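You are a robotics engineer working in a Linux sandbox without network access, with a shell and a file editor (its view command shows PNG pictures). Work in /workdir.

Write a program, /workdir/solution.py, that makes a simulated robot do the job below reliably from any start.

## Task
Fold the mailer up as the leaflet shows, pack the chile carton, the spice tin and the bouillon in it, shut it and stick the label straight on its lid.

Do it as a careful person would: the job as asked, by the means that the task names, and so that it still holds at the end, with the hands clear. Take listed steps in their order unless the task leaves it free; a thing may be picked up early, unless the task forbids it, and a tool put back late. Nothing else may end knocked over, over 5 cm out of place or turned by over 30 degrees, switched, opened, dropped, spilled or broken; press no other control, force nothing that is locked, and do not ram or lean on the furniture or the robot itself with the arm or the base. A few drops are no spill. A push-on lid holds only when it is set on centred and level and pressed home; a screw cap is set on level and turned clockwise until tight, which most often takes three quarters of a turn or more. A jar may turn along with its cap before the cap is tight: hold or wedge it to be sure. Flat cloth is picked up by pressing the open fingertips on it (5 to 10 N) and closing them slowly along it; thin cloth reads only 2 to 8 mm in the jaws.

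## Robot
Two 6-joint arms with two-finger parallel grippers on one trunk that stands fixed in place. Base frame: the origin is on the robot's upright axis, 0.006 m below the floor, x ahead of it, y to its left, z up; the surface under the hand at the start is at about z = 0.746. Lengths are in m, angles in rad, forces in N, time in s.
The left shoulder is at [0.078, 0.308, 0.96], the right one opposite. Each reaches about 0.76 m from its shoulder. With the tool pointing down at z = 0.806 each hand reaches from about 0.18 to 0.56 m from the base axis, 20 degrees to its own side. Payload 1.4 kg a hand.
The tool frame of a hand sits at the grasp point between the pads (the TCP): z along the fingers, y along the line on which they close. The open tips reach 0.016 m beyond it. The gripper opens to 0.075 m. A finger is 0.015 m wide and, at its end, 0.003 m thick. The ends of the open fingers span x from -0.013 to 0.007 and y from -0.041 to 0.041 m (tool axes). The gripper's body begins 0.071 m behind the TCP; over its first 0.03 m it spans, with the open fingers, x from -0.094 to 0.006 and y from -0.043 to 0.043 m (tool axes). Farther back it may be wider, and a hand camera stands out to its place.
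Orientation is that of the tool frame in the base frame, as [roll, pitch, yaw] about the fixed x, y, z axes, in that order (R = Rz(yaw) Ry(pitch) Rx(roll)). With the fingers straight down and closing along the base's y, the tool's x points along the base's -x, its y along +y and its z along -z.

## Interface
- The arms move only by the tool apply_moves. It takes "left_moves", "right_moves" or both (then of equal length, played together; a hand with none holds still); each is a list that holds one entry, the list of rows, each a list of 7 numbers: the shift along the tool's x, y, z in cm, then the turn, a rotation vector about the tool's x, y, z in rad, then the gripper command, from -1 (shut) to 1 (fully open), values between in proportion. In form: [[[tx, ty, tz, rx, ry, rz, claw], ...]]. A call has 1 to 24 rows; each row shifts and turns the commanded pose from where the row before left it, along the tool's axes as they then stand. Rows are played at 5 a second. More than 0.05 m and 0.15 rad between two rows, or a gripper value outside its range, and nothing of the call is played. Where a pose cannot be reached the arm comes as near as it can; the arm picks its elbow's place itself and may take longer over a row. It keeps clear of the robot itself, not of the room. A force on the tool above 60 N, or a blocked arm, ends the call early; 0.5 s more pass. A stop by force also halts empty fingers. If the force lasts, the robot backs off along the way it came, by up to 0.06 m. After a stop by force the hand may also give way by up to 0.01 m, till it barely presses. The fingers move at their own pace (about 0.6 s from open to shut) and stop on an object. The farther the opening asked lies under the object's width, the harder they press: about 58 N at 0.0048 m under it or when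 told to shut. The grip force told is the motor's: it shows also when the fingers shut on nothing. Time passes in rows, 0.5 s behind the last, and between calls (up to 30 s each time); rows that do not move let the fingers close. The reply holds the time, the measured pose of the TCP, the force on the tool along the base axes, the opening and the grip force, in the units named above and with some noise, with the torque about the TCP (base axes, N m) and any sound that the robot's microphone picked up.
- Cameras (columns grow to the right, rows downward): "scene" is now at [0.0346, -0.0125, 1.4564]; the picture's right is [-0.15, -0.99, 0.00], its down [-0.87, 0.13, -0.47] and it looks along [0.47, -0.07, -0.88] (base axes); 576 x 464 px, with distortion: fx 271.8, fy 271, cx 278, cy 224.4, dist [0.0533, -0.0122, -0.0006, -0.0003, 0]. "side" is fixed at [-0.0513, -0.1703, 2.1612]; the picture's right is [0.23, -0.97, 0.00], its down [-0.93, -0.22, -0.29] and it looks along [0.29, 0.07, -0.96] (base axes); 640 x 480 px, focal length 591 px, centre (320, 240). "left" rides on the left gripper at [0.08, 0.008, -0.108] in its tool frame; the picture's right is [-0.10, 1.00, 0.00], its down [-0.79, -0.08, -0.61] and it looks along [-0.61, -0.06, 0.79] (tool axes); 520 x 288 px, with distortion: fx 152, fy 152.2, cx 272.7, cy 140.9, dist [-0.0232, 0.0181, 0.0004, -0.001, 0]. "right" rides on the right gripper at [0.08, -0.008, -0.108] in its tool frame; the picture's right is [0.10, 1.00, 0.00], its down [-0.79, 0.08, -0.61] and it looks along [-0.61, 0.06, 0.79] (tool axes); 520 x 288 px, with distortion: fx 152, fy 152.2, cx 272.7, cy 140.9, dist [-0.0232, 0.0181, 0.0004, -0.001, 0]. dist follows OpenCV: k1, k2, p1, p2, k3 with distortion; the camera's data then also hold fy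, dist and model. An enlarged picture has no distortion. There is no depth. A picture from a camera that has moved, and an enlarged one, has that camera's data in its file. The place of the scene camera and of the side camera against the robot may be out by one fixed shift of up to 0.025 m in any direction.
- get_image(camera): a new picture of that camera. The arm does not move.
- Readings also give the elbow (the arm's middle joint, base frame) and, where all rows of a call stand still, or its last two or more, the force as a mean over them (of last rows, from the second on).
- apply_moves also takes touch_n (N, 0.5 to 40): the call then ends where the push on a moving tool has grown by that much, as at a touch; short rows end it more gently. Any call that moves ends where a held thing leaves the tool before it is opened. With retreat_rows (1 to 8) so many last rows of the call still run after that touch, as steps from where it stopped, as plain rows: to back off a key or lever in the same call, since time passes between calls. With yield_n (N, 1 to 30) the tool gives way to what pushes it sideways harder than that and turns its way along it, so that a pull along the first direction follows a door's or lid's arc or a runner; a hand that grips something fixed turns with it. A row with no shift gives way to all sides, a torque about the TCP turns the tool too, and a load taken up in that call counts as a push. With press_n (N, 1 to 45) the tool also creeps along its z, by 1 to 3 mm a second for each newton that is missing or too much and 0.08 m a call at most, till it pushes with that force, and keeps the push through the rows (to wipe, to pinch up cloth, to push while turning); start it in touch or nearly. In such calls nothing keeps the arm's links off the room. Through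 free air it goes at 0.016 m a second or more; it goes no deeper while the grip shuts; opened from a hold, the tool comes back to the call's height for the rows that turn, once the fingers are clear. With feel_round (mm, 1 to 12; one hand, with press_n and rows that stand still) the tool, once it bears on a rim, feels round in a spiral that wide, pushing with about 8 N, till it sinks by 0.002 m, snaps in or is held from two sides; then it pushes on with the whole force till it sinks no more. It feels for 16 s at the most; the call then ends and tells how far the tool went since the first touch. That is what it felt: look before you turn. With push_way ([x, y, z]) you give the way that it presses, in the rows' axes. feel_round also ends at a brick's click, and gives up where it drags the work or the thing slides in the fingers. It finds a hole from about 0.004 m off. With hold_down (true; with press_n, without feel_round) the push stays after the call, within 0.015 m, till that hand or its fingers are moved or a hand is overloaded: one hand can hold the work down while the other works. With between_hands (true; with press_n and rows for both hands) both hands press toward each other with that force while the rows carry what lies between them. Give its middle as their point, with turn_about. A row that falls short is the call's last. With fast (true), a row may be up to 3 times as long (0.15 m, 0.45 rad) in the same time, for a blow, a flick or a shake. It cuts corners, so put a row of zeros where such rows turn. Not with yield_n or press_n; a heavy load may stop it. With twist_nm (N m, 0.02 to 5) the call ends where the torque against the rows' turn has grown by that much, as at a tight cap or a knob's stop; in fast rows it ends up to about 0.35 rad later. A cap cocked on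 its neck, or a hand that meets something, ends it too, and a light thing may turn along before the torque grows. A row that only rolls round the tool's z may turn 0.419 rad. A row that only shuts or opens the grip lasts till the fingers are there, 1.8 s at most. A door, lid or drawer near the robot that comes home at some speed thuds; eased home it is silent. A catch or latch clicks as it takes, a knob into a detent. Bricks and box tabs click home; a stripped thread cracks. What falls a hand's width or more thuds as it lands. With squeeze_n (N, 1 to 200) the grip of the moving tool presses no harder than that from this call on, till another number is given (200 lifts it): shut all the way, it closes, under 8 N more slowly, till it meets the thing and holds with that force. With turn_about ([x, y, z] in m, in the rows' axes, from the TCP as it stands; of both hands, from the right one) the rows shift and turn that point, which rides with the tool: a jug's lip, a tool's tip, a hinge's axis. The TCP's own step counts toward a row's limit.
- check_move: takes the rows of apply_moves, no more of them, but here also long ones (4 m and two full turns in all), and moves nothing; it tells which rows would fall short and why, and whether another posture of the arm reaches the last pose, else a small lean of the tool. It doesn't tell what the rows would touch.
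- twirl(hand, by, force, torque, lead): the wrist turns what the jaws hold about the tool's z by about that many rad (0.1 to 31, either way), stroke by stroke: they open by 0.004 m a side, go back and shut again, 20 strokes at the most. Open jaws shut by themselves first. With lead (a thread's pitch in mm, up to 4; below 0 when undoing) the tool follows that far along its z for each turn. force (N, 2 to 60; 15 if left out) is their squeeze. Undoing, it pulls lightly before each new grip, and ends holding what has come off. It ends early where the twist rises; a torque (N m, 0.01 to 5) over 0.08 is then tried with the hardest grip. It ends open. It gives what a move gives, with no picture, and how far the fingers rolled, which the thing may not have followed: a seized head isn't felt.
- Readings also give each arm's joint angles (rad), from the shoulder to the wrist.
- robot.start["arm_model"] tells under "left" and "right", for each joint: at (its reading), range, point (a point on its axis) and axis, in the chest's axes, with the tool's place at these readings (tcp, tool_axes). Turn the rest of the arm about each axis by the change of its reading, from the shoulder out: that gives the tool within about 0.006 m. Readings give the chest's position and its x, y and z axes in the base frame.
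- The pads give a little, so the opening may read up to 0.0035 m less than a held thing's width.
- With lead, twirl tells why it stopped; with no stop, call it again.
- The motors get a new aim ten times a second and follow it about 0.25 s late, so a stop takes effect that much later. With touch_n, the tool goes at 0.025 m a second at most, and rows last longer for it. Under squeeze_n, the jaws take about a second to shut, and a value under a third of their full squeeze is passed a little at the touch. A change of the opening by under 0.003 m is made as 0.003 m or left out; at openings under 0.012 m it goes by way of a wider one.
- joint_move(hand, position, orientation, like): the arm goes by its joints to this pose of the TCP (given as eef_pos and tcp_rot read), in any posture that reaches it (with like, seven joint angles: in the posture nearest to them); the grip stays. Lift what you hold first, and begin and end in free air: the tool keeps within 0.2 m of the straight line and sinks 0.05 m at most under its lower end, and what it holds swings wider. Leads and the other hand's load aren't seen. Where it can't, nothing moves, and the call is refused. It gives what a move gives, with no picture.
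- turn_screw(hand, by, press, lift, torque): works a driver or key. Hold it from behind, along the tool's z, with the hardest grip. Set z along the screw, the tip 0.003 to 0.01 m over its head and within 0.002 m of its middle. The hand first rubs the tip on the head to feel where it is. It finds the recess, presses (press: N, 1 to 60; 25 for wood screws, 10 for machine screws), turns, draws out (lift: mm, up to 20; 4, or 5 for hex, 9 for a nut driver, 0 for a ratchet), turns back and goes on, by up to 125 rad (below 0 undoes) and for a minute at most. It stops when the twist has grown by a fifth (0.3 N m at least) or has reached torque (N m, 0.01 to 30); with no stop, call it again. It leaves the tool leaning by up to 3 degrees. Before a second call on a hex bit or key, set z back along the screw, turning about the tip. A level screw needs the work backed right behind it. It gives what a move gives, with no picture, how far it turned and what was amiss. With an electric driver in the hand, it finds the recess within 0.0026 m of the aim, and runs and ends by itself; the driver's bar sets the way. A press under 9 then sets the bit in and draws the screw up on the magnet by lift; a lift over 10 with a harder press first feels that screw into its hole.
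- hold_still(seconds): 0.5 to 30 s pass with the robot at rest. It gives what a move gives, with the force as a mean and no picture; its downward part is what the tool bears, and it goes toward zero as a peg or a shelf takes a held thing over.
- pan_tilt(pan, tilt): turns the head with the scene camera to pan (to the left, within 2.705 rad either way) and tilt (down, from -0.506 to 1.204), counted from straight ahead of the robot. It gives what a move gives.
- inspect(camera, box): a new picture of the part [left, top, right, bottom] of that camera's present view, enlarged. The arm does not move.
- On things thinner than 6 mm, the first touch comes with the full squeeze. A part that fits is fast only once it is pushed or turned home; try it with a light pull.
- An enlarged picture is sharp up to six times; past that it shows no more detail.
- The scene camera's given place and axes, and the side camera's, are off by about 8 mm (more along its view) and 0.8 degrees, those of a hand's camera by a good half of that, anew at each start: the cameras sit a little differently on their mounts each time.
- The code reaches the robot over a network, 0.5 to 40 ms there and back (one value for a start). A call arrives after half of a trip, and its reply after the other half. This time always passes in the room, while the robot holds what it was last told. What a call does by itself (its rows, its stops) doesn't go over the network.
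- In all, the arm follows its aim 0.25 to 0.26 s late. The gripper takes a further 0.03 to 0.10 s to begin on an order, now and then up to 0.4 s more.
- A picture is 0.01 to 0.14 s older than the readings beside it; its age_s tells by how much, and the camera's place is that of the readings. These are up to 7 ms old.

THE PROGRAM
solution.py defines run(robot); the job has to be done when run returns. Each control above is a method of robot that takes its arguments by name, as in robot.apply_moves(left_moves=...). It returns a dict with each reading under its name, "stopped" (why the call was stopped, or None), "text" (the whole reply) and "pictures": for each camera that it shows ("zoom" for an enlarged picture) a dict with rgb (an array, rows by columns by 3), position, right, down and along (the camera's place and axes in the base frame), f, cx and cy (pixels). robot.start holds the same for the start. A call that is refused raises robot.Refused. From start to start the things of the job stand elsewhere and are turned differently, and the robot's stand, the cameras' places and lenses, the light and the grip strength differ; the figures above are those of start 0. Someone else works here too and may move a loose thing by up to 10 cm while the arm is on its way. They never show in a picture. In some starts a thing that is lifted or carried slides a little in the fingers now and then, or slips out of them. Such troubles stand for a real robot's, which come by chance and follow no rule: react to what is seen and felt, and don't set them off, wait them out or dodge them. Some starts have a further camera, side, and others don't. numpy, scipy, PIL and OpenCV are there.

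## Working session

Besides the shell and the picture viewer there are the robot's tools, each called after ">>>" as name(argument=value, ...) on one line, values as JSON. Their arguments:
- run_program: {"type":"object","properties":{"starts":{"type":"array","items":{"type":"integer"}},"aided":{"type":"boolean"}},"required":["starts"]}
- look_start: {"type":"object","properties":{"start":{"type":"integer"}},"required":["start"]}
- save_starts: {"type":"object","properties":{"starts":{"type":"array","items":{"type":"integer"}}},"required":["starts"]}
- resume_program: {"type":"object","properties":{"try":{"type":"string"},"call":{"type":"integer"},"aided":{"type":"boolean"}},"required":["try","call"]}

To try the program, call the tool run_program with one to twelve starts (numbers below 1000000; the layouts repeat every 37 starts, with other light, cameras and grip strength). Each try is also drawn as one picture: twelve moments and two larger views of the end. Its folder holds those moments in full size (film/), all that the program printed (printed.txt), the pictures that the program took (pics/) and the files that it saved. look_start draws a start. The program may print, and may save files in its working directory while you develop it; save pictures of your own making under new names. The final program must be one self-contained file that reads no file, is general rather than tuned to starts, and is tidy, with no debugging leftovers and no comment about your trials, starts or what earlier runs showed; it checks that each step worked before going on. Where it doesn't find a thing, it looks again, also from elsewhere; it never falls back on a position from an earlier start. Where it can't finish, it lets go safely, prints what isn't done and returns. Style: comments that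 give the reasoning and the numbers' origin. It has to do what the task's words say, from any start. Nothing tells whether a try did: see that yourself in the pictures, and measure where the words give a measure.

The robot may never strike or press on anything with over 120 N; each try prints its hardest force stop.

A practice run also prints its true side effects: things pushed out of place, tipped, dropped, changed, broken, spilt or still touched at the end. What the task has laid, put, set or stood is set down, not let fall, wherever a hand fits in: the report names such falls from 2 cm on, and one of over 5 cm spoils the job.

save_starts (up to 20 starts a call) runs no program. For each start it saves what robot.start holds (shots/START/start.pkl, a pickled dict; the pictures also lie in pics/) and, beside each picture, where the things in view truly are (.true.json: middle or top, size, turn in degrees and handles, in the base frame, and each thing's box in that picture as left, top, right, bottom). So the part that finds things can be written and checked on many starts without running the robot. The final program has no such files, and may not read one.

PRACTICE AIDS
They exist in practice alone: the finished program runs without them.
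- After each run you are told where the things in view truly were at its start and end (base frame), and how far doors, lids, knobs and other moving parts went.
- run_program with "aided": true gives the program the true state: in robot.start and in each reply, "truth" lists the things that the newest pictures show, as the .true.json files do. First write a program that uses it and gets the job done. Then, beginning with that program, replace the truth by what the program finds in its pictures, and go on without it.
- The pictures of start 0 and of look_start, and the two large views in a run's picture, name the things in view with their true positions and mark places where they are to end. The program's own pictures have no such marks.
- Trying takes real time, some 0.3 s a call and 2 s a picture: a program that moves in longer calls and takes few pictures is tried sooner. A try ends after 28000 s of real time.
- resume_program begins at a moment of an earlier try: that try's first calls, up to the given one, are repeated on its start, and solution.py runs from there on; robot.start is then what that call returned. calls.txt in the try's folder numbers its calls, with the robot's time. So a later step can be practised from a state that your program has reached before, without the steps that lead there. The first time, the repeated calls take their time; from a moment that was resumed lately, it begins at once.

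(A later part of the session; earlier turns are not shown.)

View /workdir/runs/109_start1030/film.png

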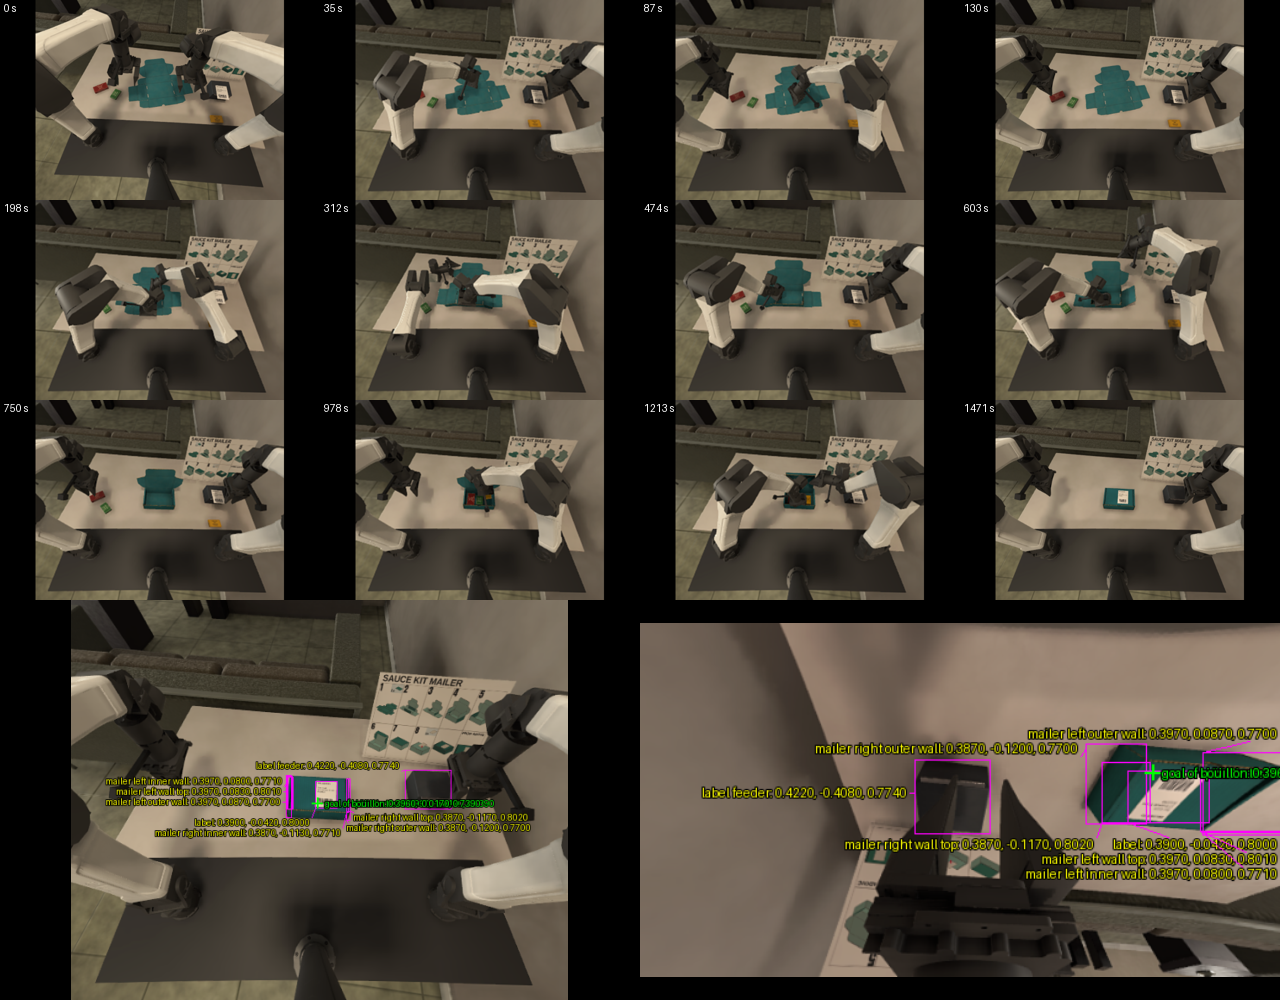

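View /workdir/runs/109_start1033/film.png

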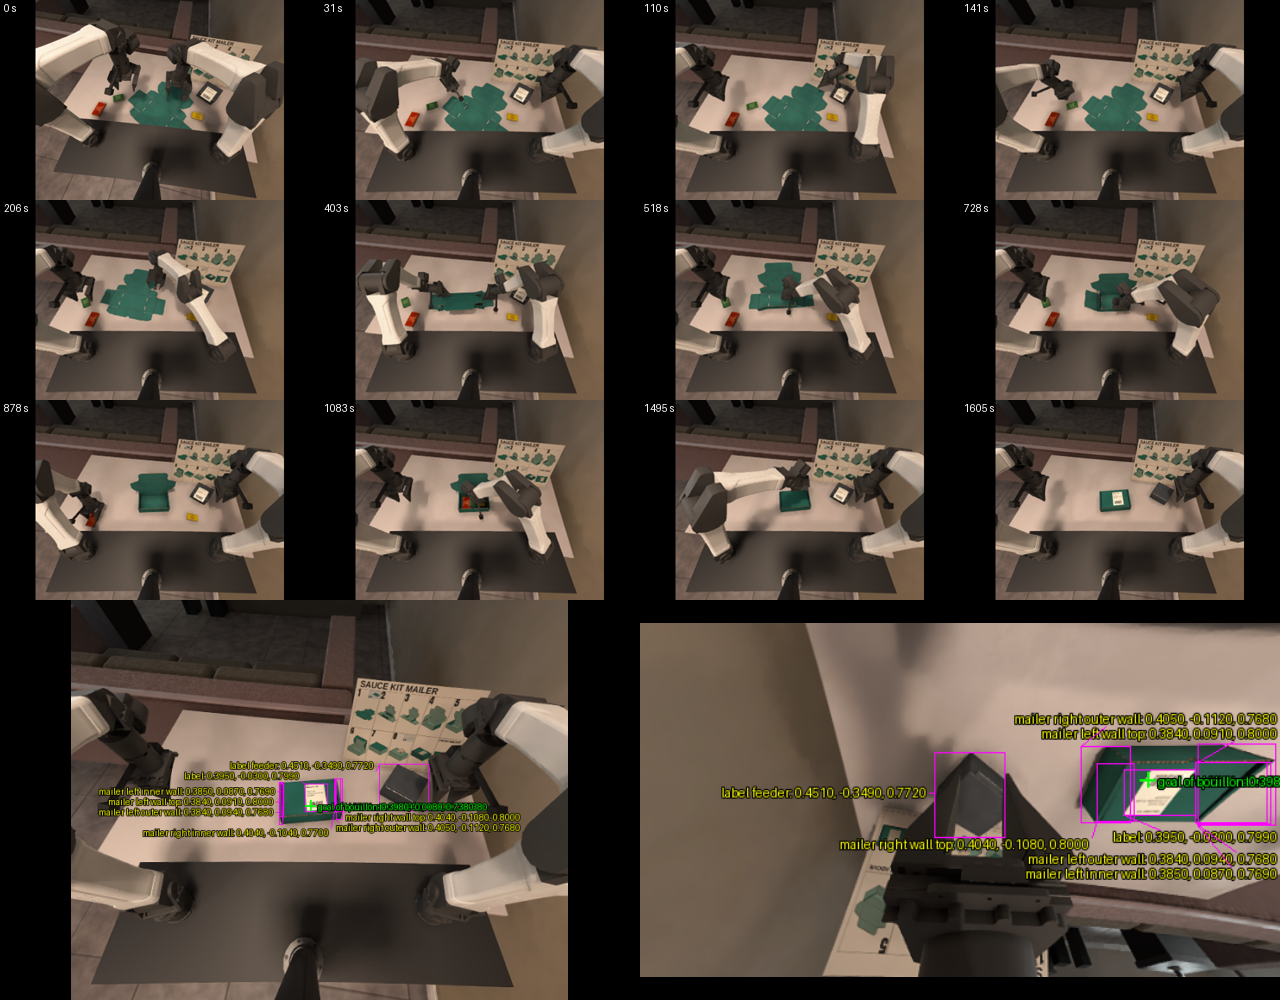

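```bash
cd /workdir; cmp solution.py runs/109_start1033/solution.py && echo same; ls runs/109_start1033/pics | grep -v json | tail -70 | tr '\n' ' '; echo; grep -n -E "inspect|get_image" runs/109_start1033/calls.txt | cut -c1-140 | tail -40; cat tmp/mont.py
```

```text
same
656_zoom.png 657_zoom.png 658_right.png 672_zoom.png 673_zoom.png 674_zoom.png 675_zoom.png 676_zoom.png 677_zoom.png 678_zoom.png 679_zoom.png 680_zoom.png 681_zoom.png 682_zoom.png 685_zoom.png 686_zoom.png 695_zoom.png 696_zoom.png 697_zoom.png 702_zoom.png 703_zoom.png 712_zoom.png 713_zoom.png 724_zoom.png 725_zoom.png 726_zoom.png 727_zoom.png 734_zoom.png 735_zoom.png 745_zoom.png 746_zoom.png 755_zoom.png 756_zoom.png 768_zoom.png 769_zoom.png 770_zoom.png 772_zoom.png 773_zoom.png 795_zoom.png 796_zoom.png 832_zoom.png 833_zoom.png 834_zoom.png 840_zoom.png 841_zoom.png 842_zoom.png 843_zoom.png 844_zoom.png 849_zoom.png 856_zoom.png 859_zoom.png 860_zoom.png 861_zoom.png 862_zoom.png 863_zoom.png 869_zoom.png 875_zoom.png 876_zoom.png 877_zoom.png 890_zoom.png 891_zoom.png 892_zoom.png 893_zoom.png 902_zoom.png 903_zoom.png 904_zoom.png 905_zoom.png 911_zoom.png 912_zoom.png 913_zoom.png 
689:689 1254.7 s inspect
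697:697 1286.4 s inspect
698:698 1286.5 s inspect
710:710 1323.4 s inspect
711:711 1323.4 s inspect
712:712 1323.5 s inspect
714:714 1329.3 s inspect
715:715 1329.4 s inspect
736:736 1375.4 s inspect
737:737 1375.4 s inspect
772:772 1443.4 s inspect
773:773 1443.5 s inspect
774:774 1443.5 s inspect
780:780 1464.9 s inspect
781:781 1465.0 s inspect
782:782 1465.0 s inspect
783:783 1465.4 s inspect
784:784 1465.5 s inspect
789:789 1482.4 s inspect
795:795 1494.5 s inspect
798:798 1500.5 s inspect
799:799 1500.5 s inspect
800:800 1500.6 s inspect
801:801 1500.8 s inspect
802:802 1500.8 s inspect
808:808 1515.4 s inspect
814:814 1527.6 s inspect
815:815 1527.7 s inspect
816:816 1527.7 s inspect
829:829 1554.7 s inspect
830:830 1554.7 s inspect
831:831 1554.7 s inspect
832:832 1554.9 s inspect
840:840 1584.2 s inspect
841:841 1584.2 s inspect
842:842 1584.2 s inspect
843:843 1584.6 s inspect
849:849 1605.0 s inspect
850:850 1605.0 s inspect
851:851 1605.1 s inspect
import sys,os,numpy as np,cv2
from PIL import Image
out,cols=sys.argv[1],int(sys.argv[2]); w=int(os.environ.get('TW',400)); h=w*3//4
ims=[np.array(Image.open(f).convert('RGB')) for f in sys.argv[3:]]
W=np.zeros((h*((len(ims)+cols-1)//cols),w*min(cols,len(ims)),3),np.uint8)
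for k,i in enumerate(ims):
    s=min(w/i.shape[1],h/i.shape[0]); i=cv2.resize(i,None,fx=s,fy=s,interpolation=cv2.INTER_AREA)[:h,:w]
    i=(255*(i/255.)**.75).astype(np.uint8); W[h*(k//cols):h*(k//cols)+i.shape[0],w*(k%cols):w*(k%cols)+i.shape[1]]=i
Image.fromarray(W).save(out)
```

```bash
cd /workdir; awk '$2>1075 && $2<1180' runs/109_start1033/calls.txt | cut -c1-60 | tr '\n' ';'; echo; ls runs/109_start1033/pics | grep -v json | awk -F_ '$1>590 && $1<686' | tr '\n' ' '; P=runs/109_start1033/pics; python3 tmp/mont.py tmp/chk1033.png 3 $P/656_zoom.png $P/672_zoom.png $P/675_zoom.png $P/679_zoom.png $P/681_zoom.png $P/911_zoom.png
```

```text
606 1076.0 s apply_moves;607 1076.9 s apply_moves;608 1077.9 s apply_moves;609 1079.0 s apply_moves;610 1080.3 s apply_moves;611 1081.7 s apply_moves;612 1083.3 s apply_moves;613 1084.0 s apply_moves;614 1085.7 s apply_moves;615 1087.3 s apply_moves;616 1091.5 s apply_moves;617 1091.5 s inspect;618 1091.6 s inspect;619 1091.6 s inspect;620 1091.9 s inspect;621 1092.0 s inspect;622 1092.1 s inspect;623 1092.2 s inspect;624 1092.3 s inspect;625 1092.4 s inspect;626 1092.4 s inspect;627 1097.9 s inspect;628 1103.6 s apply_moves;629 1104.3 s apply_moves;630 1104.3 s inspect;631 1104.4 s inspect;632 1105.5 s apply_moves;633 1108.3 s apply_moves;634 1110.0 s apply_moves;635 1111.1 s apply_moves;636 1112.2 s apply_moves;637 1114.8 s apply_moves;638 1116.3 s apply_moves;639 1120.5 s apply_moves;640 1120.5 s inspect;641 1120.5 s inspect;642 1120.6 s inspect;643 1126.4 s apply_moves;644 1127.4 s apply_moves;645 1130.5 s apply_moves;646 1132.0 s apply_moves;647 1132.0 s inspect;648 1132.1 s inspect;649 1136.6 s apply_moves;650 1138.6 s apply_moves;651 1142.9 s apply_moves;652 1148.3 s apply_moves;653 1153.6 s apply_moves;654 1157.5 s apply_moves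;655 1162.3 s apply_moves;656 1162.3 s inspect;657 1162.3 s inspect;658 1167.1 s apply_moves;659 1172.5 s apply_moves;660 1177.8 s apply_moves;
603_zoom.png 604_zoom.png 605_zoom.png 606_zoom.png 607_zoom.png 609_zoom.png 656_zoom.png 657_zoom.png 658_right.png 672_zoom.png 673_zoom.png 674_zoom.png 675_zoom.png 676_zoom.png 677_zoom.png 678_zoom.png 679_zoom.png 680_zoom.png 681_zoom.png 682_zoom.png 685_zoom.png 
```

View /workdir/tmp/chk1033.png

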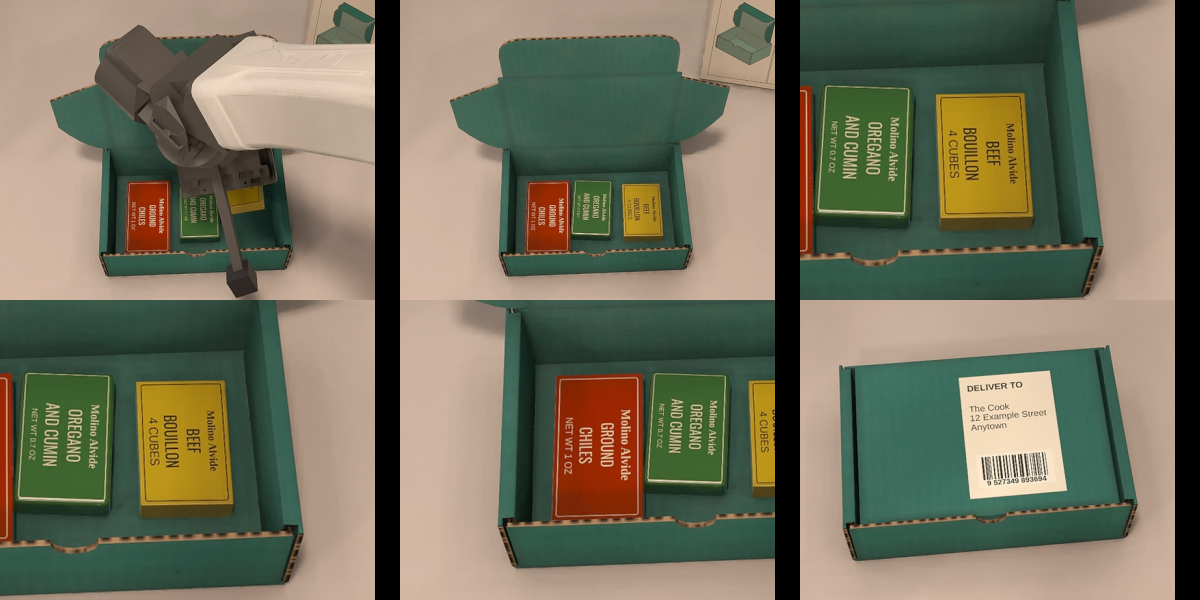

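```bash
cd /workdir; python3 -m py_compile solution.py && echo compiles; grep -n -E "^import|^from" solution.py; echo "file/truth use:"; grep -n -E "\bopen\(|pickle|imwrite|\.save\(|np\.load|truth|imread" solution.py; F=""; for d in runs/109_start*; do cmp -s solution.py $d/solution.py || echo "differs $d"; F="$F $(ls $d/pics/*_zoom.png | sort -V | tail -3 | head -1)"; done; echo $F; TW=330 python3 tmp/mont.py tmp/ends109.png 4 $F; for d in runs/109_start*; do echo "== $d"; cut -c1-170 $d/printed.txt; done
```

```text
compiles
11:from contextlib import contextmanager, suppress
12:from functools import lru_cache, partial
13:from itertools import product
15:import cv2
16:import numpy as np
17:from scipy.optimize import least_squares
18:from scipy.spatial.transform import Rotation
file/truth use:
runs/109_start1000/pics/878_zoom.png runs/109_start1003/pics/907_zoom.png runs/109_start1006/pics/826_zoom.png runs/109_start1009/pics/1046_zoom.png runs/109_start1012/pics/956_zoom.png runs/109_start1015/pics/781_zoom.png runs/109_start1018/pics/850_zoom.png runs/109_start1021/pics/1011_zoom.png runs/109_start1024/pics/816_zoom.png runs/109_start1027/pics/916_zoom.png runs/109_start1030/pics/831_zoom.png runs/109_start1033/pics/911_zoom.png
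== runs/109_start1000
While trying to fold the front wall: the finger has run ahead and may have slipped off.
While trying to pack the bouillon: the bouillon has come down on something.
== runs/109_start1003
While trying to move the spice tin out of the way: the spice tin has moved.
While trying to fold the front wall: the finger has run ahead and may have slipped off.
== runs/109_start1006
While trying to fold the front wall: the finger has run ahead and may have slipped off.
== runs/109_start1009
While trying to fold the front wall: the finger has run ahead and may have slipped off.
While trying to pack the bouillon: stopped in row 6 (right hand): the held thing left the tool; the commanded pose is now the measured one.
While trying to pack the bouillon: out of reach.
== runs/109_start1012
While trying to move the spice tin out of the way: the spice tin has moved.
While trying to move the spice tin out of the way: the spice tin has moved.
== runs/109_start1015
While trying to fold the front wall: the finger has run ahead and may have slipped off.
== runs/109_start1018
While trying to fold the front wall: the finger has run ahead and may have slipped off.
While trying to pack the spice tin: stopped in row 5 (left hand): the held thing left the tool; the commanded pose is now the measured one.
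== runs/109_start1021
While trying to fold the front wall: the finger has run ahead and may have slipped off.
While trying to fold the front wall: the finger has run ahead and may have slipped off.
While trying to pack the chile carton: the chile carton has moved.
While trying to pack the spice tin: the spice tin has moved.
== runs/109_start1024
== runs/109_start1027
While trying to move the spice tin out of the way: the spice tin has moved.
While trying to fold the front wall: the finger has run ahead and may have slipped off.
While trying to pack the spice tin: the spice tin has moved.
== runs/109_start1030
While trying to fold the front wall: the finger has run ahead and may have slipped off.
== runs/109_start1033
While trying to move the spice tin out of the way: stopped in row 5 (left hand): the held thing left the tool; the commanded pose is now the measured one.
The label has stayed on the feeder.
```

View /workdir/tmp/ends109.png

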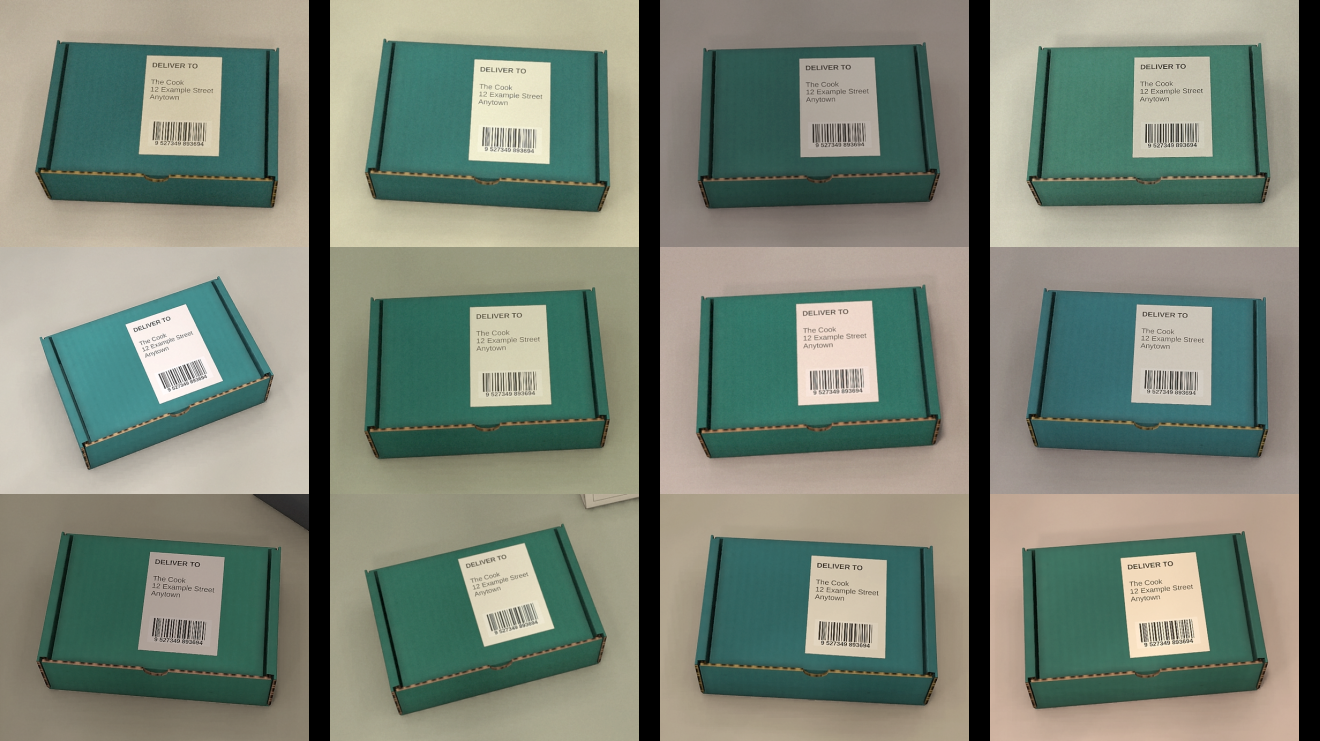

